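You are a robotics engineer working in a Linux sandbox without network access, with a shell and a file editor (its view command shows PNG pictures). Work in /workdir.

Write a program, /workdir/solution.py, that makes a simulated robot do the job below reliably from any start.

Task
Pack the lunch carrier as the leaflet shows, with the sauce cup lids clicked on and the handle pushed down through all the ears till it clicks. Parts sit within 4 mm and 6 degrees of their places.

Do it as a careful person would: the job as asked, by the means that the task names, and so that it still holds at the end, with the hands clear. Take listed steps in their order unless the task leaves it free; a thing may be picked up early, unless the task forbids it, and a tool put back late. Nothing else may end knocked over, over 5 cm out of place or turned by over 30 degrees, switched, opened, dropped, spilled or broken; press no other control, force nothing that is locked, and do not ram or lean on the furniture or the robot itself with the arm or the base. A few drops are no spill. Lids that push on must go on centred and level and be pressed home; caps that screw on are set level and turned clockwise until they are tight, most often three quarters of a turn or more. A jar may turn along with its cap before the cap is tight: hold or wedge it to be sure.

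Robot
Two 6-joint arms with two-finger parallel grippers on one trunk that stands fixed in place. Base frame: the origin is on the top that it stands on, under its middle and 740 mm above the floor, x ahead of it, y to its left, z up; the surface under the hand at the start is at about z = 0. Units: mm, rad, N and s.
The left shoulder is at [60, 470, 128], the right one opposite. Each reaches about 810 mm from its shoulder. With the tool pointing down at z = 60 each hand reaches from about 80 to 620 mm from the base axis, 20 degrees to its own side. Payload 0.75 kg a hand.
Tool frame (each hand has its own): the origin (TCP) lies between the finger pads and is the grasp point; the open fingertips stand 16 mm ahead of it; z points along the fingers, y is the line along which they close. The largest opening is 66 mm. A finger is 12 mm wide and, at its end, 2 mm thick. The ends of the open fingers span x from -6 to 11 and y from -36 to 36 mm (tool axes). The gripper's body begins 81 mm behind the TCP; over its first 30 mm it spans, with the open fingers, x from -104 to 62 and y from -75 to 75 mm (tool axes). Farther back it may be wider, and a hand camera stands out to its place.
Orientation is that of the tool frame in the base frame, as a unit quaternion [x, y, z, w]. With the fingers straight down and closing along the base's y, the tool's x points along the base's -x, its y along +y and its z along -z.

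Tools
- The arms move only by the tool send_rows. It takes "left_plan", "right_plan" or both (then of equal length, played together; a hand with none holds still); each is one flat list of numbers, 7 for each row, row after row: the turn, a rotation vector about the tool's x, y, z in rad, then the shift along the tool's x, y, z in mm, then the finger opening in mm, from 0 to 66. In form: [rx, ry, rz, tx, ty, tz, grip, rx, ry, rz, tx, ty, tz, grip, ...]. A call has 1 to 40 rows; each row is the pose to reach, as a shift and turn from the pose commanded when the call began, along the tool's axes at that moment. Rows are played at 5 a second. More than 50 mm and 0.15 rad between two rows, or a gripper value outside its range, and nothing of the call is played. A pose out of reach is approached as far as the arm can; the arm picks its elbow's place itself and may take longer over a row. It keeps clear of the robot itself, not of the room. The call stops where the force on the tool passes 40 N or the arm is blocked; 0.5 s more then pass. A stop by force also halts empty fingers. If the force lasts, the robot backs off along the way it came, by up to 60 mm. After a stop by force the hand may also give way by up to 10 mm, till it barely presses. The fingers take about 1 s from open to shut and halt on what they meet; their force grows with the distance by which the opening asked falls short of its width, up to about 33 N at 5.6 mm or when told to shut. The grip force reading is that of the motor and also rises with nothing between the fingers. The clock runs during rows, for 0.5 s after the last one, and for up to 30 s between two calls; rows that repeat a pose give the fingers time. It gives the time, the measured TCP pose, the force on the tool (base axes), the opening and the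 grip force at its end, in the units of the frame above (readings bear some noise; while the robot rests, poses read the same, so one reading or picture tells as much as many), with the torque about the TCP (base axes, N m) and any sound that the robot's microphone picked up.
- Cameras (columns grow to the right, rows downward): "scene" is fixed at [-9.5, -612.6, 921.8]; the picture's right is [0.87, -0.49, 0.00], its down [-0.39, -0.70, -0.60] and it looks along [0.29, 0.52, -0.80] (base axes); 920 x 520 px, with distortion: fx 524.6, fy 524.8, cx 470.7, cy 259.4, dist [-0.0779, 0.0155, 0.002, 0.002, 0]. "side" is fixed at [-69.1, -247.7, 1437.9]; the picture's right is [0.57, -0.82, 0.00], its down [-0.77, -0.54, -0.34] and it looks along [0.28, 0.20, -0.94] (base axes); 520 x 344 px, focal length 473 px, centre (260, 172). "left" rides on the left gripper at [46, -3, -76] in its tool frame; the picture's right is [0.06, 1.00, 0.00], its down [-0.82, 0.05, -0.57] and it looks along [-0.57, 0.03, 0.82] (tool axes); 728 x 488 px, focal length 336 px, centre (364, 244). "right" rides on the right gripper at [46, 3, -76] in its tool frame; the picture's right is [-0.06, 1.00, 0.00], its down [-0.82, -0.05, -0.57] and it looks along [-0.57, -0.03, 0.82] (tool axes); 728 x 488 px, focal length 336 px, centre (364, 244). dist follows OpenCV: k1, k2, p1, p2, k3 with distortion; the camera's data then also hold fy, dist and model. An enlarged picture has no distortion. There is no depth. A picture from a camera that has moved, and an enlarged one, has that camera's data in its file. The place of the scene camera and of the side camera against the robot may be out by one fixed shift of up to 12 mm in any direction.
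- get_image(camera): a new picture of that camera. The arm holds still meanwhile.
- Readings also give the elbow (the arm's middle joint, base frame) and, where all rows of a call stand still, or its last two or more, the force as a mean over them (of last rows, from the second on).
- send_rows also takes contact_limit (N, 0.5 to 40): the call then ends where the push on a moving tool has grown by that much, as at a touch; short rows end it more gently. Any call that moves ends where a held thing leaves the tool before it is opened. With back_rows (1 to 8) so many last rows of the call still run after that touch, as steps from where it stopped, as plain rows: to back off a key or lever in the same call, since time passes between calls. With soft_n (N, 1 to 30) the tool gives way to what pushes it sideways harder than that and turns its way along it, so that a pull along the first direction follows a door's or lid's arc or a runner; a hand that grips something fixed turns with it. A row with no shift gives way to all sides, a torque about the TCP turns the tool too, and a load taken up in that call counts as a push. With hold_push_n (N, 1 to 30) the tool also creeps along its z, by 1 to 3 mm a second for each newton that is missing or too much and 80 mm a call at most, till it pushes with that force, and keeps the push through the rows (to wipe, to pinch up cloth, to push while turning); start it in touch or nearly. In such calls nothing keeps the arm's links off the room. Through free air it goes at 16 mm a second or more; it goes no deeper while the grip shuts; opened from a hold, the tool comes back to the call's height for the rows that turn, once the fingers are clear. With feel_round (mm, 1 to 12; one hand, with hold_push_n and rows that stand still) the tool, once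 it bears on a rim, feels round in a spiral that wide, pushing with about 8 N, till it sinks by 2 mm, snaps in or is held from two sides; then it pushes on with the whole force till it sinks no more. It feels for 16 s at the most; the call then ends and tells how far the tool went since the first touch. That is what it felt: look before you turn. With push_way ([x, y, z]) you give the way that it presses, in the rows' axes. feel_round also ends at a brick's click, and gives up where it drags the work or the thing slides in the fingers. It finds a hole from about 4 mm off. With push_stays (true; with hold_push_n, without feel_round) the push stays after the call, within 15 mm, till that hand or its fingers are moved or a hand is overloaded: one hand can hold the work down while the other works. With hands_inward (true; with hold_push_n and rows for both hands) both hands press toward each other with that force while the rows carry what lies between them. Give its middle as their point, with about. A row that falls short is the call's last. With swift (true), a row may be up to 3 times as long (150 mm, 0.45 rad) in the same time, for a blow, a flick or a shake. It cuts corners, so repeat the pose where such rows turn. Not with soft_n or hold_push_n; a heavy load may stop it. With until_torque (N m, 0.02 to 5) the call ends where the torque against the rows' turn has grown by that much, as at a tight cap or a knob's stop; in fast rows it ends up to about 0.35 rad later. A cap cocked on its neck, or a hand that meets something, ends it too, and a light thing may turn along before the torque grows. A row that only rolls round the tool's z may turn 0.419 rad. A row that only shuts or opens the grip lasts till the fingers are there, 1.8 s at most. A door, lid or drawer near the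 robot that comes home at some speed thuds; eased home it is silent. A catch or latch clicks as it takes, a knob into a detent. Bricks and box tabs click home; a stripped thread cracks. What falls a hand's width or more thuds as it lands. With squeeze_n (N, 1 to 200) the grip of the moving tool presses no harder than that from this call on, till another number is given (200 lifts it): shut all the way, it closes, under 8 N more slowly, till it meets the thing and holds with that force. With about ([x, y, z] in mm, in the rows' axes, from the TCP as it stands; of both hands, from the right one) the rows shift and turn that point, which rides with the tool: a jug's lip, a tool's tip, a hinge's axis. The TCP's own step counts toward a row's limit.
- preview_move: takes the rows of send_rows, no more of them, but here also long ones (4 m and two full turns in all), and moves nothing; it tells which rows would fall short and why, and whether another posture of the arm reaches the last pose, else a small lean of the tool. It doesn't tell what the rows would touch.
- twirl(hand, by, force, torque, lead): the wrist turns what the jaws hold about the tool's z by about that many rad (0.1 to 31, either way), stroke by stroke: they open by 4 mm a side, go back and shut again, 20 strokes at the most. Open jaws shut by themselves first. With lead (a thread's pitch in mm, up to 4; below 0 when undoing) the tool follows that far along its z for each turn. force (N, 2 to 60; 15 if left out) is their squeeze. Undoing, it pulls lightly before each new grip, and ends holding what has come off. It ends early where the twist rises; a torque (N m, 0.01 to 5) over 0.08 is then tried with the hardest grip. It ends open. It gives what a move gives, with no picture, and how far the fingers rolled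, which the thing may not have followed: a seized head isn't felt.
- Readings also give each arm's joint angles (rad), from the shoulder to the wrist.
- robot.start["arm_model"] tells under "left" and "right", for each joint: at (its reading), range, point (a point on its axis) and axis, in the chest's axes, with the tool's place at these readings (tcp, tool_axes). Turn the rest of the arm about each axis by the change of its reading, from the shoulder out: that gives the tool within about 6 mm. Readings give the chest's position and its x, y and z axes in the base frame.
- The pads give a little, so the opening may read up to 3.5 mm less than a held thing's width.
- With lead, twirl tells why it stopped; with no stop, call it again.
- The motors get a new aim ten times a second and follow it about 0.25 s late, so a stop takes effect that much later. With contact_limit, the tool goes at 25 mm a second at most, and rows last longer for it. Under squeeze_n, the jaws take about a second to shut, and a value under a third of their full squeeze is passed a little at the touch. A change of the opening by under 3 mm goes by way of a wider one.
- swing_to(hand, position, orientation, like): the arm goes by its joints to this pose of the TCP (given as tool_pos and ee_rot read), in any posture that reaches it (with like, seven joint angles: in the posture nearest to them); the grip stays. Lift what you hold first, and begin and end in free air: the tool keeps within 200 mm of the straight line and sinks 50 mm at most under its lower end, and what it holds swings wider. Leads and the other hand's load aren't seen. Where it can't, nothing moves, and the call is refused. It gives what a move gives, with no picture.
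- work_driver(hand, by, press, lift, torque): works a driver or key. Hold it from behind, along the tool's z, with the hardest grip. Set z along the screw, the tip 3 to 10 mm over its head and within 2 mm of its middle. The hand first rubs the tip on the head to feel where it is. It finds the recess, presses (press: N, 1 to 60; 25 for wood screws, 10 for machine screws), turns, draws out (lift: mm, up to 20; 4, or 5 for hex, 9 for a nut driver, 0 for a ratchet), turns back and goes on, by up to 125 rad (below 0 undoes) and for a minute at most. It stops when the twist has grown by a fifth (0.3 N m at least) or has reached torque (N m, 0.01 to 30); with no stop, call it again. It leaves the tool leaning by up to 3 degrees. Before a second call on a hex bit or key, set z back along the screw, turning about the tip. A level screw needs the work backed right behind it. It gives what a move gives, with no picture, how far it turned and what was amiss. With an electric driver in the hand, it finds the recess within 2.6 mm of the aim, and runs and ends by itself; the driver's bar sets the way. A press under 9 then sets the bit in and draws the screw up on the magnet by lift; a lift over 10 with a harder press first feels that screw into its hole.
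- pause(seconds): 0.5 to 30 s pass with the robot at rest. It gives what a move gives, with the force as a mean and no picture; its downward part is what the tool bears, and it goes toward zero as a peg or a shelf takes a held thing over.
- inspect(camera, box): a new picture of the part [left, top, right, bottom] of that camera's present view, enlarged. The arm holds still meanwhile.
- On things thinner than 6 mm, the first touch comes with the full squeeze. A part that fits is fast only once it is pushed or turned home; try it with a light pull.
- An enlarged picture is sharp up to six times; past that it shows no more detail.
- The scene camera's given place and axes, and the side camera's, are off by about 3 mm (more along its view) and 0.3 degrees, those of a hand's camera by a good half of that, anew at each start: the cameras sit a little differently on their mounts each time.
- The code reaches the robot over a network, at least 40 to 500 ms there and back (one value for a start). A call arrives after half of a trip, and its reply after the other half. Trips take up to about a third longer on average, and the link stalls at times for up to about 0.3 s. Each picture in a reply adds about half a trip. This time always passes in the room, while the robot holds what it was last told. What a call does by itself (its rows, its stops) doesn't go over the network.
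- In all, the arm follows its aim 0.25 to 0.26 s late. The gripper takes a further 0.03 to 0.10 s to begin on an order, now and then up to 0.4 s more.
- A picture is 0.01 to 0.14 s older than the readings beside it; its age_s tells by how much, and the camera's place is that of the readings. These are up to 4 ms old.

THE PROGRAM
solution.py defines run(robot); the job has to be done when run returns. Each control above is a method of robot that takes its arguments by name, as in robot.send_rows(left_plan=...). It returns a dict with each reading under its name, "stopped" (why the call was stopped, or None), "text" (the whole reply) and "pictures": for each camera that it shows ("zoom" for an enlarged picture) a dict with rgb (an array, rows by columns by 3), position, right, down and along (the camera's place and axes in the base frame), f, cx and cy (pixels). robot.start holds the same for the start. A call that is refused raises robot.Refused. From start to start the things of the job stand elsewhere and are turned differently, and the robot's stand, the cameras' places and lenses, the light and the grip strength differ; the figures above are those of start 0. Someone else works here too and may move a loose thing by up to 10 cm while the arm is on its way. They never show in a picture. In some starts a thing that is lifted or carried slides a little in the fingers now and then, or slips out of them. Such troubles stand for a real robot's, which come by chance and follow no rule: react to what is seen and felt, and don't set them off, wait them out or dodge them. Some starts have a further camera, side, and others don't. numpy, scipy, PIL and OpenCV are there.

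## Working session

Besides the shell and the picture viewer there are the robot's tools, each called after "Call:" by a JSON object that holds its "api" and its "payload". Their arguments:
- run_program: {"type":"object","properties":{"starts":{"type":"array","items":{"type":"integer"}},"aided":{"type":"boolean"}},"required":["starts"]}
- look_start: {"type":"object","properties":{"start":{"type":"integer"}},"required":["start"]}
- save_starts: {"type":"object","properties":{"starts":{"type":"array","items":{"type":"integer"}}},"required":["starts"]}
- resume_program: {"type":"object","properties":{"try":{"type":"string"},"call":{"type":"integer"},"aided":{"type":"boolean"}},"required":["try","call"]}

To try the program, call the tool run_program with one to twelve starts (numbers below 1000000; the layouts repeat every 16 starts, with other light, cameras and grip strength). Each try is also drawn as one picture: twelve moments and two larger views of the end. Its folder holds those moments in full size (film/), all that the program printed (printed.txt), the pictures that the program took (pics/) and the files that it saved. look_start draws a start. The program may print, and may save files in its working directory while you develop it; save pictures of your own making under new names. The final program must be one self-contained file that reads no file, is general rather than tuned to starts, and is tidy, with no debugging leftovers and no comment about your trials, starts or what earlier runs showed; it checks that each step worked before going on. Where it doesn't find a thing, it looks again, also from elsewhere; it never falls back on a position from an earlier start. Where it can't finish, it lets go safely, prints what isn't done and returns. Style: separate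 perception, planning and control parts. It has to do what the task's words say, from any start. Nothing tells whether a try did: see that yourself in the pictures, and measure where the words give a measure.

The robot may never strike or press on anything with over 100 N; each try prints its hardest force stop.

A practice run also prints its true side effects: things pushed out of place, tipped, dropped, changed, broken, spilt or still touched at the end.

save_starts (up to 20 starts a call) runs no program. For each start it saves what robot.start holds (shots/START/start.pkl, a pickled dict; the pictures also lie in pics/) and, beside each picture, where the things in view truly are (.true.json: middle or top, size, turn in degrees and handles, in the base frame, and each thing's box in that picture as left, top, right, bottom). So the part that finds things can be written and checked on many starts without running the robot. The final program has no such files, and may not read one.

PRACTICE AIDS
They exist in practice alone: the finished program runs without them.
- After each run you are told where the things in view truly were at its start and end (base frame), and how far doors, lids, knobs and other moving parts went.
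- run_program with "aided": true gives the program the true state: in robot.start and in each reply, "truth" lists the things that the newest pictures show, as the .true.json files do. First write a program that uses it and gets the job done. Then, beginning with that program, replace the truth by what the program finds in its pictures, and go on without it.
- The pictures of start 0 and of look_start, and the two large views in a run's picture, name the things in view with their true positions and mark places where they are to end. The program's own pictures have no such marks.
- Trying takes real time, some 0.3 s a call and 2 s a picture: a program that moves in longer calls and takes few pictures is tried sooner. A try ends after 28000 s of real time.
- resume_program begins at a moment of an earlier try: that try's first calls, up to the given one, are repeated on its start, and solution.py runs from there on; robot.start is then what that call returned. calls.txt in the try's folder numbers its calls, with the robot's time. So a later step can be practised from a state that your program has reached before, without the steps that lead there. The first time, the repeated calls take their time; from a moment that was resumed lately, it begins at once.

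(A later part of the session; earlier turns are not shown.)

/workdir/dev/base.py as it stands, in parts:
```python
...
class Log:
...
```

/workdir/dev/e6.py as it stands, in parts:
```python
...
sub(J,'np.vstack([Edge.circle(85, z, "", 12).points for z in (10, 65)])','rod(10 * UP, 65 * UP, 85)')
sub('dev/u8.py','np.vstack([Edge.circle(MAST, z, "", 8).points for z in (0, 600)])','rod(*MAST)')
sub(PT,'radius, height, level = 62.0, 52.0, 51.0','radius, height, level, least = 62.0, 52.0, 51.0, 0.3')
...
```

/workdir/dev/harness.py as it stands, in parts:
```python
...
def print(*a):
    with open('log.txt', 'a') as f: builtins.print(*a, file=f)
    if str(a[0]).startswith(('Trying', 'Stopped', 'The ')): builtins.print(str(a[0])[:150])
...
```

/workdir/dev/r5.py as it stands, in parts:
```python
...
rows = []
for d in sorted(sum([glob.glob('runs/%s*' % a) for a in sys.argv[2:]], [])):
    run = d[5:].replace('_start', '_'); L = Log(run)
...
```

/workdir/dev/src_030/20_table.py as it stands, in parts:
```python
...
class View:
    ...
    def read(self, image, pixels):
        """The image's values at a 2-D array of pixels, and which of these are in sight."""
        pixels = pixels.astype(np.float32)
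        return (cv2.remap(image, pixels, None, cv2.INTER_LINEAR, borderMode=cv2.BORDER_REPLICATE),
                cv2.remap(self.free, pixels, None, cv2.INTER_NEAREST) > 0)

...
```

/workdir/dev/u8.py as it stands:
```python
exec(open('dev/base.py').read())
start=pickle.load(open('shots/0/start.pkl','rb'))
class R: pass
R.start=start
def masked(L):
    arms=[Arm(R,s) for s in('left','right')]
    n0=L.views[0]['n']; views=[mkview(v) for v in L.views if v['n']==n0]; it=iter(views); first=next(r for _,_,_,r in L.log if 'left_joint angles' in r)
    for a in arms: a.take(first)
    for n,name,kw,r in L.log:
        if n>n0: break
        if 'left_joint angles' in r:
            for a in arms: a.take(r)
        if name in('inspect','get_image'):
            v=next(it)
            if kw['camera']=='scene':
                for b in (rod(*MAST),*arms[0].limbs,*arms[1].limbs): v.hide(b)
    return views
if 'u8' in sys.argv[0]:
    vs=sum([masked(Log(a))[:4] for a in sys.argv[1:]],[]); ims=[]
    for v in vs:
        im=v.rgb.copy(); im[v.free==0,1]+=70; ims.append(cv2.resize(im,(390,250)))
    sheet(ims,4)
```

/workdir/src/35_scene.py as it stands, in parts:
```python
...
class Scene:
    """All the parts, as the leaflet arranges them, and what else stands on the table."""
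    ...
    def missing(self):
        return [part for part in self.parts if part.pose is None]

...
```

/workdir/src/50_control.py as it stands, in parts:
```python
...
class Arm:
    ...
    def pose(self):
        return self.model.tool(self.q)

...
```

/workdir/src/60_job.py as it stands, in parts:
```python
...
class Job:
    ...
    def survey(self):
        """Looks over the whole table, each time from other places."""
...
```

Call:
{"api": "run_program", "payload": {"starts": [52,55,47,39,43,44], "aided": true}}

```text
start 52: the program ran to its end; ended at 1026 s after 581 calls; force stops 0; side effects: none; picture: runs/031_start52/film.png
truly, at the start (base frame, mm): teal tin middle [243.0, -42.0, 26.0], turned -76.0 degrees; cream tin middle [219.0, 134.0, 26.0], turned 91.0 degrees; yellow tin middle [426.0, 83.0, 26.0], turned 68.0 degrees; tin lid middle [485.0, -368.0, 17.0], turned -55.0 degrees; sauce cup middle [328.0, 353.0, 16.0], turned 160.0 degrees; spring roll middle [283.0, -377.0, 13.0], turned 29.0 degrees; sauce cup middle [358.0, 279.0, 16.0], turned 91.0 degrees; spring roll middle [303.0, -227.0, 17.0], turned 109.0 degrees; sauce cup lid middle [487.0, 298.0, 6.0], turned -100.0 degrees; sauce cup lid middle [173.0, 264.0, 6.0], turned -145.0 degrees; carrier handle middle [426.0, -125.0, 107.0], turned -113.0 degrees; square dish middle [266.0, -257.0, 4.0], turned -87.0 degrees; leaflet middle [652.0, 253.0, 133.0], turned -87.0 degrees
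truly, at the end (base frame, mm): teal tin middle [243.0, -42.0, 26.0], turned -76.0 degrees; cream tin middle [219.0, 134.0, 26.0], turned 91.0 degrees; yellow tin middle [426.0, 83.0, 26.0], turned 68.0 degrees; tin lid middle [485.0, -368.0, 17.0], turned -55.0 degrees; sauce cup middle [328.0, 353.0, 16.0], turned 160.0 degrees; spring roll middle [179.0, -219.0, 13.0], turned 99.0 degrees; sauce cup middle [358.0, 279.0, 16.0], turned 91.0 degrees; spring roll middle [296.0, -383.0, 13.0], turned 10.0 degrees; sauce cup lid middle [487.0, 298.0, 6.0], turned -100.0 degrees; sauce cup lid middle [173.0, 264.0, 6.0], turned -145.0 degrees; carrier handle middle [426.0, -125.0, 107.0], turned -113.0 degrees; square dish middle [266.0, -257.0, 4.0], turned -87.0 degrees; handle holder middle [429.0, -126.0, 25.0], turned -113.0 degrees; leaflet middle [652.0, 253.0, 133.0], turned -87.0 degrees
Trying again: stopped in row 11 (right hand): the held thing left the tool; the commanded pose is now the measured one
Trying again: stopped in row 9 (right hand): the held thing left the tool; the commanded pose is now the measured one
Trying again: the spring roll is not to be seen
sur 1 1 rec sur 1 1 sur 1 1 sur 1 1 rec sur 1 sur 1 1 rec sur 1 1 | calls 581 real 1206

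start 55: the program ran to its end; ended at 926 s after 539 calls; force stops 0; side effects: none; picture: runs/031_start55/film.png
truly, at the start (base frame, mm): teal tin middle [181.0, -75.0, 26.0], turned -28.0 degrees; cream tin middle [163.0, 140.0, 26.0], turned -172.0 degrees; yellow tin middle [379.0, 122.0, 26.0], turned -89.0 degrees; tin lid middle [536.0, -386.0, 17.0], turned 61.0 degrees; sauce cup middle [316.0, 261.0, 16.0], turned -121.0 degrees; spring roll middle [82.0, -263.0, 13.0], turned -4.0 degrees; sauce cup middle [479.0, 290.0, 16.0], turned 86.0 degrees; spring roll middle [277.0, -279.0, 17.0], turned -41.0 degrees; sauce cup lid middle [400.0, 293.0, 6.0], turned -108.0 degrees; sauce cup lid middle [202.0, 343.0, 6.0], turned -83.0 degrees; carrier handle middle [425.0, -159.0, 107.0], turned -88.0 degrees; square dish middle [278.0, -259.0, 4.0], turned -82.0 degrees; leaflet middle [660.0, 143.0, 133.0], turned -92.0 degrees
truly, at the end (base frame, mm): 
Trying again: stopped in row 3 (right hand): the held thing left the tool; the commanded pose is now the measured one
Trying again: stopped in row 15 (right hand): the held thing left the tool; the commanded pose is now the measured one
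sur 1 1 rec sur 1 sur 1 1 sur 1 rec sur 1 1 sur 1 1 1 1 | calls 539 real 1115

start 47: the program ran to its end; ended at 956 s after 480 calls; force stops 0; side effects: none; picture: runs/031_start47/film.png
truly, at the start (base frame, mm): teal tin middle [220.0, 35.0, 26.0], turned -42.0 degrees; cream tin middle [221.0, 222.0, 26.0], turned 82.0 degrees; yellow tin middle [423.0, 127.0, 26.0], turned 171.0 degrees; tin lid middle [463.0, -246.0, 17.0], turned 7.0 degrees; sauce cup middle [291.0, 454.0, 16.0], turned 11.0 degrees; spring roll middle [182.0, -233.0, 13.0], turned 1.0 degrees; sauce cup middle [392.0, 338.0, 16.0], turned 88.0 degrees; spring roll middle [319.0, -287.0, 13.0], turned -8.0 degrees; sauce cup lid middle [418.0, 430.0, 6.0], turned 157.0 degrees; sauce cup lid middle [110.0, 309.0, 6.0], turned 92.0 degrees; carrier handle middle [423.0, -66.0, 107.0], turned -77.0 degrees; leaflet middle [638.0, 190.0, 133.0], turned -84.0 degrees
truly, at the end (base frame, mm): teal tin middle [220.0, 35.0, 26.0], turned -42.0 degrees; cream tin middle [221.0, 222.0, 26.0], turned 82.0 degrees; yellow tin middle [423.0, 127.0, 26.0], turned 171.0 degrees; tin lid middle [463.0, -246.0, 17.0], turned 7.0 degrees; sauce cup middle [291.0, 454.0, 16.0], turned 11.0 degrees; spring roll middle [395.0, -450.0, 13.0], turned -29.0 degrees; sauce cup middle [392.0, 338.0, 16.0], turned 88.0 degrees; spring roll middle [224.0, -194.0, 19.0], turned 87.0 degrees; sauce cup lid middle [418.0, 430.0, 6.0], turned 157.0 degrees; sauce cup lid middle [110.0, 309.0, 6.0], turned 92.0 degrees; carrier handle middle [423.0, -66.0, 107.0], turned -77.0 degrees; square dish middle [257.0, -146.0, 4.0], turned -90.0 degrees; handle holder middle [426.0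, -65.0, 25.0], turned -77.0 degrees
Trying again: the spring roll is not to be seen
sur 1 1 sur 1 1 1 sur 1 1 1 1 rec sur 1 sur 1 1 | calls 480 real 1128

start 39: the program ran to its end; ended at 1038 s after 514 calls; force stops 0; side effects: none; picture: runs/031_start39/film.png
truly, at the start (base frame, mm): teal tin middle [181.0, -75.0, 26.0], turned -28.0 degrees; cream tin middle [163.0, 140.0, 26.0], turned -172.0 degrees; yellow tin middle [379.0, 122.0, 26.0], turned -89.0 degrees; tin lid middle [536.0, -386.0, 17.0], turned 61.0 degrees; sauce cup middle [316.0, 261.0, 16.0], turned -121.0 degrees; spring roll middle [82.0, -263.0, 13.0], turned -4.0 degrees; sauce cup middle [479.0, 290.0, 16.0], turned 86.0 degrees; spring roll middle [277.0, -279.0, 17.0], turned -41.0 degrees; sauce cup lid middle [400.0, 293.0, 6.0], turned -108.0 degrees; sauce cup lid middle [202.0, 343.0, 6.0], turned -83.0 degrees; carrier handle middle [425.0, -159.0, 107.0], turned -88.0 degrees; square dish middle [278.0, -259.0, 4.0], turned -82.0 degrees; leaflet middle [660.0, 143.0, 133.0], turned -92.0 degrees
truly, at the end (base frame, mm): teal tin middle [181.0, -75.0, 26.0], turned -28.0 degrees; cream tin middle [163.0, 140.0, 26.0], turned -172.0 degrees; yellow tin middle [379.0, 122.0, 26.0], turned -89.0 degrees; tin lid middle [536.0, -386.0, 17.0], turned 61.0 degrees; sauce cup middle [316.0, 261.0, 16.0], turned -121.0 degrees; spring roll middle [196.0, -319.0, 17.0], turned 28.0 degrees; sauce cup middle [479.0, 290.0, 16.0], turned 86.0 degrees; spring roll middle [302.0, -250.0, 17.0], turned -144.0 degrees; sauce cup lid middle [400.0, 293.0, 6.0], turned -108.0 degrees; sauce cup lid middle [202.0, 343.0, 6.0], turned -83.0 degrees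; carrier handle middle [425.0, -159.0, 107.0], turned -88.0 degrees; square dish middle [281.0, -258.0, 4.0], turned -82.0 degrees; handle holder middle [428.0, -159.0, 25.0], turned -88.0 degrees
sur 1 1 sur 1 1 1 1 sur 1 1 1 1 sur 1 1 1 | calls 514 real 1158

start 43: the program ran to its end; ended at 1099 s after 609 calls; force stops 0; side effects: none; picture: runs/031_start43/film.png
truly, at the start (base frame, mm): teal tin middle [224.0, -47.0, 26.0], turned 86.0 degrees; cream tin middle [125.0, 151.0, 26.0], turned 38.0 degrees; yellow tin middle [433.0, 53.0, 26.0], turned -95.0 degrees; tin lid middle [384.0, -466.0, 17.0], turned 59.0 degrees; sauce cup middle [308.0, 148.0, 16.0], turned 49.0 degrees; spring roll middle [110.0, -262.0, 13.0], turned -19.0 degrees; sauce cup middle [286.0, 415.0, 16.0], turned 162.0 degrees; spring roll middle [257.0, -235.0, 17.0], turned 162.0 degrees; sauce cup lid middle [141.0, 327.0, 6.0], turned 55.0 degrees; sauce cup lid middle [428.0, 277.0, 6.0], turned 45.0 degrees; carrier handle middle [457.0, -171.0, 107.0], turned -95.0 degrees; square dish middle [274.0, -265.0, 4.0], turned -69.0 degrees; leaflet middle [655.0, 118.0, 133.0], turned -95.0 degrees
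truly, at the end (base frame, mm): teal tin middle [224.0, -47.0, 26.0], turned 86.0 degrees; cream tin middle [125.0, 151.0, 26.0], turned 38.0 degrees; yellow tin middle [433.0, 53.0, 26.0], turned -95.0 degrees; tin lid middle [384.0, -466.0, 17.0], turned 59.0 degrees; sauce cup middle [308.0, 148.0, 16.0], turned 49.0 degrees; spring roll middle [303.0, -228.0, 17.0], turned -49.0 degrees; sauce cup middle [286.0, 415.0, 16.0], turned 162.0 degrees; spring roll middle [271.0, -367.0, 13.0], turned -117.0 degrees; sauce cup lid middle [141.0, 327.0, 6.0], turned 55.0 degrees; sauce cup lid middle [428.0, 277.0, 6.0], turned 45.0 degrees; carrier handle middle [457.0, -171.0, 107.0], turned -95.0 degrees; square dish middle [276.0, -262.0, 4.0], turned -71.0 degrees; handle holder middle [460.0, -171.0, 25.0], turned -95.0 degrees
Trying again: stopped in row 27 (right hand): the held thing left the tool; the commanded pose is now the measured one
Trying again: the right arm does not reach that far
Trying again: the spring roll is not to be seen
Trying again: stopped in row 7 (right hand): the held thing left the tool; the commanded pose is now the measured one
sur 1 rec sur 1 1 rec 1 sur 1 1 rec sur 1 1 sur 1 1 sur 1 1 rec sur 1 1 | calls 609 real 1301

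start 44: the program ran to its end; ended at 1219 s after 566 calls; force stops 0; side effects: none; picture: runs/031_start44/film.png
truly, at the start (base frame, mm): teal tin middle [206.0, -64.0, 26.0], turned 8.0 degrees; cream tin middle [180.0, 123.0, 26.0], turned -66.0 degrees; yellow tin middle [440.0, 52.0, 26.0], turned 21.0 degrees; tin lid middle [427.0, -458.0, 17.0], turned -146.0 degrees; sauce cup middle [327.0, 256.0, 16.0], turned 176.0 degrees; spring roll middle [259.0, -276.0, 17.0], turned 82.0 degrees; sauce cup middle [125.0, 254.0, 16.0], turned 179.0 degrees; spring roll middle [251.0, -404.0, 13.0], turned 158.0 degrees; sauce cup lid middle [409.0, 295.0, 6.0], turned -72.0 degrees; sauce cup lid middle [300.0, 405.0, 6.0], turned 91.0 degrees; carrier handle middle [411.0, -172.0, 107.0], turned -69.0 degrees; square dish middle [226.0, -262.0, 4.0], turned -96.0 degrees; handle holder middle [413.0, -171.0, 25.0], turned -69.0 degrees; leaflet middle [667.0, 82.0, 133.0], turned -91.0 degrees
truly, at the end (base frame, mm): teal tin middle [206.0, -64.0, 26.0], turned 8.0 degrees; cream tin middle [180.0, 123.0, 26.0], turned -66.0 degrees; yellow tin middle [440.0, 52.0, 26.0], turned 21.0 degrees; tin lid middle [427.0, -458.0, 17.0], turned -146.0 degrees; sauce cup middle [327.0, 256.0, 16.0], turned 176.0 degrees; spring roll middle [181.0, -256.0, 17.0], turned 87.0 degrees; sauce cup middle [125.0, 254.0, 16.0], turned 179.0 degrees; spring roll middle [241.0, -374.0, 13.0], turned -163.0 degrees; sauce cup lid middle [409.0, 295.0, 6.0], turned -72.0 degrees; sauce cup lid middle [300.0, 405.0, 6.0], turned 91.0 degrees; carrier handle middle [411.0, -172.0, 107.0], turned -69.0 degrees; square dish middle [226.0, -262.0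, 4.0], turned -96.0 degrees; handle holder middle [413.0, -171.0, 25.0], turned -69.0 degrees
Trying again: a pose is out of reach
Trying again: a pose is out of reach
Trying again: the right arm does not reach that far
Trying again: the spring roll is not to be seen
sur 1 1 rec 1 sur 1 1 rec 1 rec 1 1 sur 1 1 1 rec sur 1 sur 1 1 | calls 566 real 1336
```

```bash
cd /workdir && for s in 43 44 47 52; do echo == $s; grep -E -B1 "TROUBLE" runs/031_start$s/log.txt | grep -v "left the tool" | grep -v "^--" | cut -c1-200; done; grep -h HOLD runs/031*/log.txt | awk '{print $3, ($0 ~ /lean None/ ? "-" : "lean")}' | sort | uniq -c; grep -E "HOLD|SIDE|TROUBLE|DROP" runs/031_start44/log.txt | cut -c1-110
```

```text
== 43
   go #137 miss [ 2.6 -0.7 -0.8] held [-265.1 -294.6   47.1] yaw -56.4 tilt [-0.3  0.9] F [-0.4, 0.3, -5.4] 
   TROUBLE ('the right arm does not reach that far',) ['advance', 'advance', 'pack', 'drop', 'travel', 'route']
SIDE fit118 v3 [20. 17. 20. 13.] true tilt 0 z 13.0
   TROUBLE ('the spring roll is not to be seen',) ['adv2', 'advance', 'advance', 'pack', 'take_hold', 'examine']
== 44
   #65 right hand out of reach, approached as far as the arm can: row 5 (row 5: the arm can't take that pose from this posture; short by 6.0 mm and 0.0 rad)
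   TROUBLE ('a pose is out of reach',) ['pack', 'drop', 'g', 'go', 'follow', 'play']
   #188 right hand out of reach, approached as far as the arm can: row 6 (row 6: joint 6 at its end (1 is at the shoulder); short by 7.0 mm and 0.0 rad)
   TROUBLE ('a pose is out of reach',) ['pack', 'drop', 'g', 'go', 'follow', 'play']
   go #221 miss [ 0.4  0.  -0.3] held [ 337.5 -240.9   47.7] yaw 121.7 tilt [-0.2  0.1] F [0.5, 0.3, -6.0] 
   TROUBLE ('the right arm does not reach that far',) ['advance', 'advance', 'pack', 'drop', 'travel', 'route']
SIDE fit190 v3 [22. 20. 20. 22.] true tilt 0 z 13.0
   TROUBLE ('the spring roll is not to be seen',) ['adv2', 'advance', 'advance', 'pack', 'take_hold', 'examine']
== 47
SIDE fit168 v2 [0. 0. 0. 0.] true tilt 169 z 18.0
   TROUBLE ('the spring roll is not to be seen',) ['adv2', 'advance', 'advance', 'pack', 'take_hold', 'examine']
== 52
SIDE fit247 v3 [20.  0. 10.  0.] true tilt 180 z 13.0
   TROUBLE ('the spring roll is not to be seen',) ['adv2', 'advance', 'advance', 'pack', 'take_hold', 'examine']
     55 Roll -
      2 Roll lean
     15 RollOnBevel -
      2 RollOnEdge -
HOLD 0 Roll  z 0.0 lean None width 29.6 | true tilt 0 z 13.0 # 47
DROP 0 0.7 [ 264. -444.    5.]
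HOLD 1 Roll  z 4.0 lean None width 29.6 | true tilt 0 z 17.0 # 62
   TROUBLE ('a pose is out of reach',) ['pack', 'drop', 'g', 'go', 'follow', 'play']
HOLD 1 Roll  z 4.0 lean None width 29.6 | true tilt 0 z 17.0 # 87
DROP 1 -0.7 [ 156.9 -287.2   31.5]
SIDE fit61 v3 [62. 54. 53. 92.] true tilt 42 z 14.0
HOLD 0 RollOnBevel -0.7 z 0.0 lean None width 27.7 | true tilt 42 z 14.0 # 150
SIDE fit77 v3 [96. 44. 57. 55.] true tilt 0 z 13.0
HOLD 0 Roll  z -0.0 lean None width 29.6 | true tilt 0 z 13.0 # 185
   TROUBLE ('a pose is out of reach',) ['pack', 'drop', 'g', 'go', 'follow', 'play']
SIDE fit93 v3 [91. 41. 51. 60.] true tilt 0 z 13.0
HOLD 0 Roll  z 0.0 lean None width 29.6 | true tilt 0 z 13.0 # 220
   TROUBLE ('the right arm does not reach that far',) ['advance', 'advance', 'pack', 'drop', 'travel', 'route'
SIDE fit109 v3 [94. 44. 58. 59.] true tilt 0 z 13.0
HOLD 0 Roll  z -0.0 lean None width 29.6 | true tilt 0 z 13.0 # 253
DROP 0 -0.8 [ 324. -336.   40.]
SIDE fit125 v3 [94. 44. 58. 59.] true tilt 0 z 13.0
HOLD 1 Roll  z 0.0 lean None width 29.6 | true tilt 0 z 13.0 # 280
DROP 1 -0.7 [ 283.6 -213.9   39.4]
SIDE fit158 v2 [67. 27. 41. 47.] true tilt 8 z 17.0
HOLD 0 Roll  z 0.3 lean None width 29.6 | true tilt 8 z 17.0 # 341
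DROP 0 0.7 [ 240. -384.    5.]
SIDE fit174 v2 [ 47. 100.  43.  69.] true tilt 90 z 15.0
HOLD 1 RollOnEdge  z 0.0 lean None width 27.7 | true tilt 90 z 15.0 # 366
SIDE fit190 v3 [22. 20. 20. 22.] true tilt 0 z 13.0
   TROUBLE ('the spring roll is not to be seen',) ['adv2', 'advance', 'advance', 'pack', 'take_hold', 'examine
SIDE fit215 v3 [91. 48. 55. 57.] true tilt 0 z 13.0
HOLD 1 Roll  z 0.0 lean None width 29.6 | true tilt 0 z 13.0 # 460
DROP 1 -0.7 [ 166.9 -257.2   29.8]
SIDE fit248 v3 [88. 39. 50. 59.] true tilt 0 z 17.0
HOLD 0 Roll  z 4.0 lean None width 29.6 | true tilt 0 z 17.0 # 524
SIDE fit264 v3 [96. 44. 58. 59.] true tilt 0 z 13.0
HOLD 1 Roll  z -0.0 lean None width 29.6 | true tilt 0 z 13.0 # 556
```

```bash
cd /workdir && cat > dev/t35.py <<'E'
exec(open('dev/u8.py').read())
import os
_s = Scene.search; SH = {}
def search(s, part, views, *a):
    SH[part] = r = _s(s, part, views, *a); return r
Scene.search = search
for d in sorted(sum([glob.glob('runs/%s*'%a) for a in sys.argv[1:]],[])):
    run=d[5:].replace('_start','_'); L=Log(run)
    views=masked(L); sc=Scene(); sc.survey(views)
    T = {}
    for t in [t for n, _, _, r in L.log if n < 34 for t in r.get('truth') or []]: T[t['name'], tuple(np.round(t['centre'], -1))] = t
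    E = [min((p.pose.p[:2] - t['centre'][:2] for t in T.values() if t['name'] == p.name), key=np.linalg.norm) for p in sc.parts if p.pose]
    print(run, [p.name for p in sc.missing()], ' '.join('%d' % (100 * SH[p]) for p in sc.parts), 'err %.1f' % np.linalg.norm(E - np.median(E, 0), axis=1).max(), len(sc.bare), flush=True)
E
(python3 dev/t35.py 024 > /tmp/a.txt &  python3 dev/t35.py 025 > /tmp/b.txt; wait); cat /tmp/a.txt /tmp/b.txt
```

```text
024_19 [] 95 82 92 81 88 90 86 99 99 96 92 err 3.1 2176
024_21 [] 93 91 88 85 93 99 82 99 87 89 92 err 3.0 811
024_23 [] 93 78 84 83 85 95 90 98 97 78 98 err 2.9 2163
024_28 [] 95 82 92 87 88 96 93 99 100 88 65 err 2.7 2161
024_33 [] 96 90 91 86 99 66 84 97 93 94 96 err 2.4 1857
024_34 [] 97 82 76 86 97 99 88 99 98 94 92 err 2.0 2301
024_35 [] 95 83 91 80 86 97 96 100 100 84 87 err 2.6 2199
024_36 [] 97 87 94 78 81 92 99 99 96 94 76 err 2.0 2159
024_37 [] 80 93 91 79 95 87 77 99 100 88 89 err 2.7 1947
024_38 [] 93 80 87 80 89 93 88 100 98 83 98 err 2.6 2098
024_39 [] 92 85 89 83 88 92 94 100 98 61 86 err 2.8 2178
024_40 [] 93 88 89 86 84 98 88 91 90 72 95 err 2.0 2272
025_123460 [] 94 89 94 88 88 91 90 98 100 88 95 err 2.2 2083
025_41 [] 95 81 91 88 91 91 81 100 99 94 71 err 2.7 2178
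025_42 [] 95 78 95 89 86 94 95 96 95 85 98 err 2.5 2201
025_43 [] 95 82 81 81 97 81 85 100 100 66 90 err 2.8 2150
025_44 [] 92 85 87 77 86 91 88 100 93 77 63 err 2.0 2132
025_45 [] 94 82 94 87 90 87 86 100 99 93 74 err 2.5 2254
025_46 [] 86 87 89 87 88 94 94 98 100 86 91 err 2.2 2125
025_47 [] 94 76 88 80 88 74 82 100 92 90 99 err 1.9 2204
025_48 [] 91 85 89 76 94 87 96 99 99 94 95 err 2.8 2261
025_500001 [] 95 90 90 92 100 85 77 96 93 94 75 err 2.2 2042
025_700002 [] 96 85 83 81 98 96 93 99 100 89 88 err 2.3 2355
025_900003 [] 96 85 92 83 89 100 93 98 99 93 98 err 2.9 1771
```

```bash
cd /workdir && cat src/*.py > solution.py && python3 -c "import runpy; runpy.run_path('solution.py')" && awk 'length>120' solution.py; python3 -m pyflakes solution.py 2>&1 | head; grep -n "truth\|open(\|pickle" solution.py; rm -rf dev/src_032; cp -r src dev/src_032; cp solution.py /tmp/final_candidate.py; md5sum solution.py
```

```text
python3.13: No module named pyflakes
8c8df7ab7976dc81d56d88d3c137f8cb  solution.py
```

Call:
{"api": "run_program", "payload": {"starts": [61,62,63,64,65,66,67,68,69,70,71,72]}}

```text
start 61: the program ran to its end; ended at 640 s after 390 calls; force stops 0; side effects: none; picture: runs/032_start61/film.png
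truly, at the start (base frame, mm): teal tin middle [230.0, -63.0, 26.0], turned 143.0 degrees; cream tin middle [293.0, 119.0, 26.0], turned 96.0 degrees; yellow tin middle [453.0, 68.0, 26.0], turned -104.0 degrees; tin lid middle [522.0, -352.0, 17.0], turned -52.0 degrees; sauce cup middle [283.0, 382.0, 16.0], turned -135.0 degrees; spring roll middle [57.0, -104.0, 13.0], turned 44.0 degrees; sauce cup middle [325.0, 237.0, 16.0], turned -6.0 degrees; spring roll middle [382.0, -359.0, 13.0], turned 74.0 degrees; sauce cup lid middle [433.0, 391.0, 6.0], turned 147.0 degrees; sauce cup lid middle [73.0, 257.0, 6.0], turned 23.0 degrees; carrier handle middle [438.0, -151.0, 107.0], turned -82.0 degrees; square dish middle [257.0, -245.0, 4.0], turned -90.0 degrees; leaflet middle [651.0, 231.0, 133.0], turned -87.0 degrees
truly, at the end (base frame, mm): teal tin middle [185.0, -10.0, 26.0], turned 165.0 degrees; cream tin middle [185.0, -11.0, 72.0], turned 165.0 degrees; yellow tin middle [184.0, -10.0, 118.0], turned 165.0 degrees; tin lid middle [184.0, -10.0, 155.0], turned 9.0 degrees; sauce cup middle [178.0, -37.0, 23.0], turned 135.0 degrees; spring roll middle [179.0, -33.0, 66.0], turned 164.0 degrees; sauce cup middle [193.0, 19.0, 23.0], turned 9.0 degrees; spring roll middle [191.0, 13.0, 66.0], turned 164.0 degrees; sauce cup lid middle [178.0, -37.0, 36.0], turned 58.0 degrees; sauce cup lid middle [193.0, 19.0, 36.0], turned 8.0 degrees; carrier handle middle [185.0, -10.0, 117.0], turned -15.0 degrees; square dish middle [257.0, -245.0, 4.0], turned -90.0 degrees; handle holder middle [440.0, -150.0, 25.0], turned -82.0 degrees

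start 62: the program ran to its end; ended at 937 s after 464 calls; force stops 0; side effects: none; picture: runs/032_start62/film.png
truly, at the start (base frame, mm): teal tin middle [227.0, -20.0, 26.0], turned 20.0 degrees; cream tin middle [171.0, 169.0, 26.0], turned -63.0 degrees; yellow tin middle [436.0, 87.0, 26.0], turned 157.0 degrees; tin lid middle [508.0, -342.0, 17.0], turned 11.0 degrees; sauce cup middle [386.0, 290.0, 16.0], turned 111.0 degrees; spring roll middle [90.0, -166.0, 13.0], turned -29.0 degrees; sauce cup middle [314.0, 219.0, 16.0], turned -99.0 degrees; spring roll middle [73.0, -243.0, 13.0], turned -171.0 degrees; sauce cup lid middle [298.0, 330.0, 6.0], turned 57.0 degrees; sauce cup lid middle [472.0, 259.0, 6.0], turned -13.0 degrees; carrier handle middle [457.0, -109.0, 107.0], turned -98.0 degrees; leaflet middle [658.0, 235.0, 133.0], turned -95.0 degrees; square dish middle [257.0, -195.0, 4.0], turned -90.0 degrees
truly, at the end (base frame, mm): teal tin middle [200.0, -3.0, 26.0], turned -17.0 degrees; cream tin middle [199.0, -4.0, 72.0], turned -17.0 degrees; yellow tin middle [200.0, -4.0, 118.0], turned 163.0 degrees; tin lid middle [199.0, -3.0, 155.0], turned 65.0 degrees; sauce cup middle [208.0, 24.0, 23.0], turned 4.0 degrees; spring roll middle [206.0, 18.0, 66.0], turned 163.0 degrees; sauce cup middle [193.0, -30.0, 23.0], turned 132.0 degrees; spring roll middle [191.0, -28.0, 66.0], turned 163.0 degrees; sauce cup lid middle [208.0, 24.0, 36.0], turned -20.0 degrees; sauce cup lid middle [193.0, -30.0, 36.0], turned -75.0 degrees; carrier handle middle [200.0, -3.0, 117.0], turned -17.0 degrees; square dish middle [257.0, -195.0, 4.0], turned -90.0 degrees
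Trying again: stopped in row 12 (left hand): the held thing left the tool; the commanded pose is now the measured one

start 63: the program ran to its end; ended at 835 s after 456 calls; force stops 0; side effects: none; picture: runs/032_start63/film.png
truly, at the start (base frame, mm): teal tin middle [220.0, 35.0, 26.0], turned -42.0 degrees; cream tin middle [221.0, 222.0, 26.0], turned 82.0 degrees; yellow tin middle [423.0, 127.0, 26.0], turned 171.0 degrees; tin lid middle [463.0, -246.0, 17.0], turned 7.0 degrees; sauce cup middle [291.0, 454.0, 16.0], turned 11.0 degrees; spring roll middle [182.0, -233.0, 13.0], turned 1.0 degrees; sauce cup middle [392.0, 338.0, 16.0], turned 88.0 degrees; spring roll middle [319.0, -287.0, 13.0], turned -8.0 degrees; sauce cup lid middle [418.0, 430.0, 6.0], turned 157.0 degrees; sauce cup lid middle [110.0, 309.0, 6.0], turned 92.0 degrees; carrier handle middle [423.0, -66.0, 107.0], turned -77.0 degrees; leaflet middle [638.0, 190.0, 133.0], turned -84.0 degrees
truly, at the end (base frame, mm): teal tin middle [202.0, -3.0, 26.0], turned -17.0 degrees; cream tin middle [201.0, -4.0, 72.0], turned 162.0 degrees; yellow tin middle [200.0, -3.0, 118.0], turned 162.0 degrees; tin lid middle [200.0, -2.0, 155.0], turned 48.0 degrees; sauce cup middle [193.0, -29.0, 23.0], turned -96.0 degrees; spring roll middle [191.0, -26.0, 66.0], turned 162.0 degrees; sauce cup middle [210.0, 22.0, 23.0], turned -26.0 degrees; spring roll middle [208.0, 18.0, 66.0], turned 161.0 degrees; sauce cup lid middle [210.0, 22.0, 36.0], turned 51.0 degrees; sauce cup lid middle [193.0, -29.0, 36.0], turned 60.0 degrees; carrier handle middle [202.0, -3.0, 117.0], turned -18.0 degrees; square dish middle [257.0, -145.0, 4.0], turned -90.0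 degrees
Trying again: the sauce cup is not to be seen

start 64: the program ran to its end; ended at 689 s after 391 calls; force stops 0; side effects: none; picture: runs/032_start64/film.png
truly, at the start (base frame, mm): teal tin middle [260.0, -72.0, 26.0], turned -88.0 degrees; cream tin middle [165.0, 95.0, 26.0], turned -6.0 degrees; yellow tin middle [456.0, 54.0, 26.0], turned 3.0 degrees; tin lid middle [348.0, -469.0, 17.0], turned 148.0 degrees; sauce cup middle [366.0, 218.0, 16.0], turned -105.0 degrees; spring roll middle [118.0, -153.0, 13.0], turned -95.0 degrees; sauce cup middle [269.0, 288.0, 16.0], turned -45.0 degrees; spring roll middle [353.0, -212.0, 13.0], turned -100.0 degrees; sauce cup lid middle [400.0, 394.0, 6.0], turned 11.0 degrees; sauce cup lid middle [498.0, 193.0, 6.0], turned 117.0 degrees; carrier handle middle [446.0, -195.0, 107.0], turned -82.0 degrees; square dish middle [257.0, -245.0, 4.0], turned -90.0 degrees; handle holder middle [448.0, -195.0, 25.0], turned -82.0 degrees; leaflet middle [665.0, 182.0, 133.0], turned -87.0 degrees
truly, at the end (base frame, mm): teal tin middle [254.0, -30.0, 26.0], turned -24.0 degrees; cream tin middle [254.0, -31.0, 72.0], turned -24.0 degrees; yellow tin middle [254.0, -32.0, 118.0], turned -23.0 degrees; tin lid middle [254.0, -31.0, 155.0], turned -146.0 degrees; sauce cup middle [242.0, -55.0, 23.0], turned -174.0 degrees; spring roll middle [243.0, -54.0, 66.0], turned -24.0 degrees; sauce cup middle [266.0, -5.0, 23.0], turned -114.0 degrees; sauce cup lid middle [242.0, -55.0, 36.0], turned -88.0 degrees; sauce cup lid middle [266.0, -5.0, 36.0], turned 93.0 degrees; carrier handle middle [254.0, -30.0, 117.0], turned -23.0 degrees; square dish middle [257.0, -245.0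, 4.0], turned -90.0 degrees; handle holder middle [448.0, -195.0, 25.0], turned -83.0 degrees

start 65: the program ran to its end; ended at 685 s after 385 calls; force stops 0; side effects: none; picture: runs/032_start65/film.png
truly, at the start (base frame, mm): teal tin middle [278.0, 42.0, 26.0], turned -99.0 degrees; cream tin middle [198.0, 241.0, 26.0], turned 113.0 degrees; yellow tin middle [372.0, 230.0, 26.0], turned 97.0 degrees; tin lid middle [429.0, -245.0, 17.0], turned 5.0 degrees; sauce cup middle [444.0, 401.0, 16.0], turned -25.0 degrees; spring roll middle [176.0, -303.0, 13.0], turned -54.0 degrees; sauce cup middle [516.0, 321.0, 16.0], turned 67.0 degrees; spring roll middle [118.0, -79.0, 13.0], turned 0.0 degrees; sauce cup lid middle [272.0, 392.0, 6.0], turned -132.0 degrees; sauce cup lid middle [407.0, 524.0, 6.0], turned -51.0 degrees; carrier handle middle [489.0, -66.0, 107.0], turned -67.0 degrees; leaflet middle [666.0, 274.0, 133.0], turned -88.0 degrees
truly, at the end (base frame, mm): teal tin middle [232.0, 2.0, 26.0], turned -20.0 degrees; cream tin middle [232.0, 1.0, 72.0], turned 160.0 degrees; yellow tin middle [232.0, 1.0, 118.0], turned 161.0 degrees; tin lid middle [232.0, 2.0, 155.0], turned 60.0 degrees; sauce cup middle [240.0, 27.0, 23.0], turned -120.0 degrees; spring roll middle [223.0, -19.0, 66.0], turned 160.0 degrees; sauce cup middle [222.0, -26.0, 23.0], turned 102.0 degrees; spring roll middle [242.0, 23.0, 66.0], turned -21.0 degrees; sauce cup lid middle [240.0, 27.0, 36.0], turned 134.0 degrees; sauce cup lid middle [222.0, -26.0, 36.0], turned -176.0 degrees; carrier handle middle [232.0, 2.0, 117.0], turned -19.0 degrees; square dish middle [257.0, -145.0, 4.0], turned -90.0 degrees

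start 66: the program ran to its end; ended at 708 s after 417 calls; force stops 0; side effects: none; picture: runs/032_start66/film.png
truly, at the start (base frame, mm): teal tin middle [261.0, -38.0, 26.0], turned -94.0 degrees; cream tin middle [95.0, 154.0, 26.0], turned -96.0 degrees; yellow tin middle [467.0, 74.0, 26.0], turned 178.0 degrees; tin lid middle [297.0, -415.0, 17.0], turned -145.0 degrees; sauce cup middle [326.0, 311.0, 16.0], turned 104.0 degrees; spring roll middle [147.0, -329.0, 13.0], turned 26.0 degrees; sauce cup middle [320.0, 142.0, 16.0], turned -54.0 degrees; spring roll middle [127.0, -151.0, 13.0], turned 17.0 degrees; sauce cup lid middle [438.0, 294.0, 6.0], turned -97.0 degrees; sauce cup lid middle [453.0, 193.0, 6.0], turned 42.0 degrees; carrier handle middle [416.0, -135.0, 107.0], turned -73.0 degrees; handle holder middle [419.0, -134.0, 25.0], turned -73.0 degrees; square dish middle [257.0, -245.0, 4.0], turned -90.0 degrees
truly, at the end (base frame, mm): teal tin middle [203.0, -4.0, 26.0], turned -17.0 degrees; cream tin middle [203.0, -5.0, 72.0], turned -17.0 degrees; yellow tin middle [203.0, -6.0, 118.0], turned 163.0 degrees; tin lid middle [202.0, -5.0, 155.0], turned -87.0 degrees; sauce cup middle [196.0, -32.0, 23.0], turned 27.0 degrees; spring roll middle [196.0, -26.0, 66.0], turned 163.0 degrees; sauce cup middle [212.0, 22.0, 23.0], turned -101.0 degrees; spring roll middle [210.0, 19.0, 66.0], turned -18.0 degrees; sauce cup lid middle [212.0, 22.0, 36.0], turned -174.0 degrees; sauce cup lid middle [196.0, -32.0, 36.0], turned 26.0 degrees; carrier handle middle [203.0, -4.0, 117.0], turned -17.0 degrees; square dish middle [257.0, -245.0, 4.0], turned -90.0 degrees; handle holder middle [417.0, -135.0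, 25.0], turned -72.0 degrees

start 67: the program ran to its end; ended at 692 s after 396 calls; force stops 0; side effects: none; picture: runs/032_start67/film.png
truly, at the start (base frame, mm): teal tin middle [288.0, -77.0, 26.0], turned -90.0 degrees; cream tin middle [193.0, 148.0, 26.0], turned -69.0 degrees; yellow tin middle [432.0, 71.0, 26.0], turned -90.0 degrees; tin lid middle [466.0, -377.0, 17.0], turned 33.0 degrees; sauce cup middle [409.0, 285.0, 16.0], turned -136.0 degrees; spring roll middle [215.0, -376.0, 13.0], turned -176.0 degrees; sauce cup middle [327.0, 293.0, 16.0], turned 10.0 degrees; spring roll middle [142.0, -86.0, 13.0], turned 33.0 degrees; sauce cup lid middle [354.0, 199.0, 6.0], turned -111.0 degrees; sauce cup lid middle [233.0, 338.0, 6.0], turned -139.0 degrees; carrier handle middle [444.0, -175.0, 107.0], turned -82.0 degrees; handle holder middle [447.0, -175.0, 25.0], turned -82.0 degrees; square dish middle [257.0, -245.0, 4.0], turned -90.0 degrees; leaflet middle [638.0, 119.0, 133.0], turned -89.0 degrees
truly, at the end (base frame, mm): teal tin middle [247.0, -6.0, 26.0], turned -21.0 degrees; cream tin middle [247.0, -6.0, 72.0], turned -22.0 degrees; yellow tin middle [248.0, -6.0, 118.0], turned 159.0 degrees; tin lid middle [248.0, -6.0, 155.0], turned 85.0 degrees; sauce cup middle [236.0, -33.0, 23.0], turned 142.0 degrees; spring roll middle [257.0, 16.0, 66.0], turned -23.0 degrees; sauce cup middle [257.0, 20.0, 23.0], turned -71.0 degrees; spring roll middle [238.0, -28.0, 66.0], turned 157.0 degrees; sauce cup lid middle [236.0, -33.0, 36.0], turned -178.0 degrees; sauce cup lid middle [257.0, 20.0, 36.0], turned 139.0 degrees; carrier handle middle [247.0, -6.0, 117.0], turned -21.0 degrees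; square dish middle [257.0, -245.0, 4.0], turned -90.0 degrees; handle holder middle [445.0, -175.0, 25.0], turned -82.0 degrees

start 68: the program ran to its end; ended at 791 s after 450 calls; force stops 0; side effects: none; picture: runs/032_start68/film.png
truly, at the start (base frame, mm): teal tin middle [243.0, -42.0, 26.0], turned -76.0 degrees; cream tin middle [219.0, 134.0, 26.0], turned 91.0 degrees; yellow tin middle [426.0, 83.0, 26.0], turned 68.0 degrees; tin lid middle [485.0, -368.0, 17.0], turned -55.0 degrees; sauce cup middle [328.0, 353.0, 16.0], turned 160.0 degrees; spring roll middle [283.0, -377.0, 13.0], turned 29.0 degrees; sauce cup middle [358.0, 279.0, 16.0], turned 91.0 degrees; spring roll middle [303.0, -227.0, 17.0], turned 109.0 degrees; sauce cup lid middle [487.0, 298.0, 6.0], turned -100.0 degrees; sauce cup lid middle [173.0, 264.0, 6.0], turned -145.0 degrees; carrier handle middle [426.0, -125.0, 107.0], turned -113.0 degrees; square dish middle [266.0, -257.0, 4.0], turned -87.0 degrees; leaflet middle [652.0, 253.0, 133.0], turned -87.0 degrees
truly, at the end (base frame, mm): teal tin middle [199.0, -36.0, 26.0], turned -17.0 degrees; cream tin middle [199.0, -37.0, 72.0], turned -17.0 degrees; yellow tin middle [199.0, -37.0, 118.0], turned -18.0 degrees; tin lid middle [199.0, -36.0, 155.0], turned 3.0 degrees; sauce cup middle [208.0, -10.0, 23.0], turned 82.0 degrees; spring roll middle [191.0, -59.0, 66.0], turned 160.0 degrees; sauce cup middle [191.0, -64.0, 23.0], turned 33.0 degrees; spring roll middle [206.0, -15.0, 66.0], turned 162.0 degrees; sauce cup lid middle [191.0, -64.0, 36.0], turned -69.0 degrees; sauce cup lid middle [208.0, -10.0, 36.0], turned 168.0 degrees; carrier handle middle [199.0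, -36.0, 117.0], turned -18.0 degrees; square dish middle [266.0, -257.0, 4.0], turned -87.0 degrees
Trying again: stopped in row 11 (left hand): the held thing left the tool; the commanded pose is now the measured one

start 69: the program ran to its end; ended at 672 s after 397 calls; force stops 0; side effects: none; picture: runs/032_start69/film.png
truly, at the start (base frame, mm): teal tin middle [286.0, -76.0, 26.0], turned -85.0 degrees; cream tin middle [167.0, 138.0, 26.0], turned -5.0 degrees; yellow tin middle [353.0, 93.0, 26.0], turned 84.0 degrees; tin lid middle [486.0, -393.0, 17.0], turned 139.0 degrees; sauce cup middle [353.0, 382.0, 16.0], turned -116.0 degrees; spring roll middle [89.0, -227.0, 13.0], turned -120.0 degrees; sauce cup middle [332.0, 238.0, 16.0], turned -103.0 degrees; spring roll middle [125.0, -53.0, 13.0], turned 35.0 degrees; sauce cup lid middle [434.0, 261.0, 6.0], turned -53.0 degrees; sauce cup lid middle [86.0, 321.0, 6.0], turned -21.0 degrees; carrier handle middle [475.0, -168.0, 107.0], turned -79.0 degrees; square dish middle [257.0, -245.0, 4.0], turned -90.0 degrees; leaflet middle [625.0, 190.0, 133.0], turned -93.0 degrees
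truly, at the end (base frame, mm): teal tin middle [242.0, -4.0, 26.0], turned -20.0 degrees; cream tin middle [242.0, -4.0, 72.0], turned -21.0 degrees; yellow tin middle [243.0, -5.0, 118.0], turned 160.0 degrees; tin lid middle [242.0, -4.0, 155.0], turned -167.0 degrees; sauce cup middle [251.0, 23.0, 23.0], turned 149.0 degrees; spring roll middle [234.0, -27.0, 66.0], turned -21.0 degrees; sauce cup middle [232.0, -30.0, 23.0], turned -153.0 degrees; spring roll middle [253.0, 19.0, 66.0], turned 157.0 degrees; sauce cup lid middle [232.0, -30.0, 36.0], turned -118.0 degrees; sauce cup lid middle [251.0, 23.0, 36.0], turned -56.0 degrees; carrier handle middle [242.0, -4.0, 117.0], turned -19.0 degrees; square dish middle [257.0, -245.0, 4.0], turned -90.0 degrees; handle holder middle [476.0, -168.0, 25.0], turned -79.0 degrees

start 70: the program ran to its end; ended at 754 s after 412 calls; force stops 0; side effects: none; picture: runs/032_start70/film.png
truly, at the start (base frame, mm): teal tin middle [260.0, -72.0, 26.0], turned -93.0 degrees; cream tin middle [183.0, 162.0, 26.0], turned 73.0 degrees; yellow tin middle [410.0, 15.0, 26.0], turned -97.0 degrees; tin lid middle [382.0, -470.0, 17.0], turned -42.0 degrees; sauce cup middle [423.0, 294.0, 16.0], turned -150.0 degrees; spring roll middle [144.0, -322.0, 13.0], turned -81.0 degrees; sauce cup middle [317.0, 233.0, 16.0], turned -38.0 degrees; spring roll middle [139.0, -55.0, 13.0], turned 93.0 degrees; sauce cup lid middle [442.0, 145.0, 6.0], turned -61.0 degrees; sauce cup lid middle [173.0, 361.0, 6.0], turned -10.0 degrees; carrier handle middle [397.0, -184.0, 107.0], turned -91.0 degrees; handle holder middle [399.0, -184.0, 25.0], turned -91.0 degrees; square dish middle [257.0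, -245.0, 4.0], turned -90.0 degrees; leaflet middle [632.0, 276.0, 133.0], turned -97.0 degrees
truly, at the end (base frame, mm): teal tin middle [248.0, 9.0, 26.0], turned -22.0 degrees; cream tin middle [249.0, 10.0, 72.0], turned 157.0 degrees; yellow tin middle [249.0, 10.0, 118.0], turned 158.0 degrees; tin lid middle [250.0, 11.0, 155.0], turned 26.0 degrees; sauce cup middle [260.0, 36.0, 23.0], turned 127.0 degrees; spring roll middle [241.0, -12.0, 66.0], turned -24.0 degrees; sauce cup middle [238.0, -17.0, 23.0], turned -100.0 degrees; spring roll middle [260.0, 33.0, 66.0], turned 157.0 degrees; sauce cup lid middle [238.0, -17.0, 36.0], turned -68.0 degrees; sauce cup lid middle [260.0, 36.0, 36.0], turned -77.0 degrees; carrier handle middle [248.0, 9.0, 117.0], turned -22.0 degrees; square dish middle [257.0, -245.0, 4.0], turned -90.0 degrees; handle holder middle [399.0, -184.0, 25.0], turned -91.0 degrees

start 71: the program ran to its end; ended at 763 s after 401 calls; force stops 0; side effects: none; picture: runs/032_start71/film.png
truly, at the start (base frame, mm): teal tin middle [181.0, -75.0, 26.0], turned -28.0 degrees; cream tin middle [163.0, 140.0, 26.0], turned -172.0 degrees; yellow tin middle [379.0, 122.0, 26.0], turned -89.0 degrees; tin lid middle [536.0, -386.0, 17.0], turned 61.0 degrees; sauce cup middle [316.0, 261.0, 16.0], turned -121.0 degrees; spring roll middle [82.0, -263.0, 13.0], turned -4.0 degrees; sauce cup middle [479.0, 290.0, 16.0], turned 86.0 degrees; spring roll middle [277.0, -279.0, 17.0], turned -41.0 degrees; sauce cup lid middle [400.0, 293.0, 6.0], turned -108.0 degrees; sauce cup lid middle [202.0, 343.0, 6.0], turned -83.0 degrees; carrier handle middle [425.0, -159.0, 107.0], turned -88.0 degrees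; square dish middle [278.0, -259.0, 4.0], turned -82.0 degrees; leaflet middle [660.0, 143.0, 133.0], turned -92.0 degrees
truly, at the end (base frame, mm): teal tin middle [191.0, -24.0, 26.0], turned -17.0 degrees; cream tin middle [190.0, -24.0, 72.0], turned 163.0 degrees; yellow tin middle [191.0, -23.0, 118.0], turned -16.0 degrees; tin lid middle [190.0, -22.0, 155.0], turned 119.0 degrees; sauce cup middle [182.0, -51.0, 23.0], turned 147.0 degrees; spring roll middle [181.0, -47.0, 66.0], turned -18.0 degrees; sauce cup middle [199.0, 4.0, 23.0], turned 11.0 degrees; spring roll middle [195.0, 0.0, 66.0], turned 163.0 degrees; sauce cup lid middle [182.0, -51.0, 36.0], turned 151.0 degrees; sauce cup lid middle [199.0, 4.0, 36.0], turned -147.0 degrees; carrier handle middle [191.0, -24.0, 117.0], turned -17.0 degrees; square dish middle [278.0, -259.0, 4.0], turned -82.0 degrees; handle holder middle [428.0, -159.0, 25.0], turned -88.0 degrees

start 72: the program ran to its end; ended at 702 s after 394 calls; force stops 0; side effects: none; picture: runs/032_start72/film.png
truly, at the start (base frame, mm): teal tin middle [163.0, -78.0, 26.0], turned 156.0 degrees; cream tin middle [151.0, 106.0, 26.0], turned -103.0 degrees; yellow tin middle [448.0, 121.0, 26.0], turned 131.0 degrees; tin lid middle [449.0, -334.0, 17.0], turned 93.0 degrees; sauce cup middle [166.0, 320.0, 16.0], turned -126.0 degrees; spring roll middle [96.0, -226.0, 13.0], turned -164.0 degrees; sauce cup middle [375.0, 315.0, 16.0], turned 108.0 degrees; spring roll middle [312.0, -260.0, 17.0], turned -70.0 degrees; sauce cup lid middle [474.0, 325.0, 6.0], turned -7.0 degrees; sauce cup lid middle [280.0, 204.0, 6.0], turned 168.0 degrees; carrier handle middle [483.0,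 -152.0, 107.0], turned -108.0 degrees; square dish middle [271.0, -252.0, 4.0], turned -89.0 degrees; leaflet middle [674.0, 203.0, 133.0], turned -91.0 degrees
truly, at the end (base frame, mm): teal tin middle [258.0, -17.0, 26.0], turned -24.0 degrees; cream tin middle [258.0, -17.0, 72.0], turned -24.0 degrees; yellow tin middle [258.0, -17.0, 118.0], turned 157.0 degrees; tin lid middle [258.0, -16.0, 155.0], turned 114.0 degrees; sauce cup middle [269.0, 7.0, 23.0], turned -179.0 degrees; spring roll middle [248.0, -39.0, 66.0], turned -25.0 degrees; sauce cup middle [247.0, -42.0, 23.0], turned 23.0 degrees; spring roll middle [267.0, 5.0, 66.0], turned -21.0 degrees; sauce cup lid middle [269.0, 7.0, 36.0], turned -105.0 degrees; sauce cup lid middle [247.0, -42.0, 36.0], turned 98.0 degrees; carrier handle middle [258.0, -17.0, 117.0], turned -24.0 degrees; square dish middle [271.0, -252.0, 4.0], turned -89.0 degrees; handle holder middle [485.0, -152.0, 25.0], turned -108.0 degrees
```

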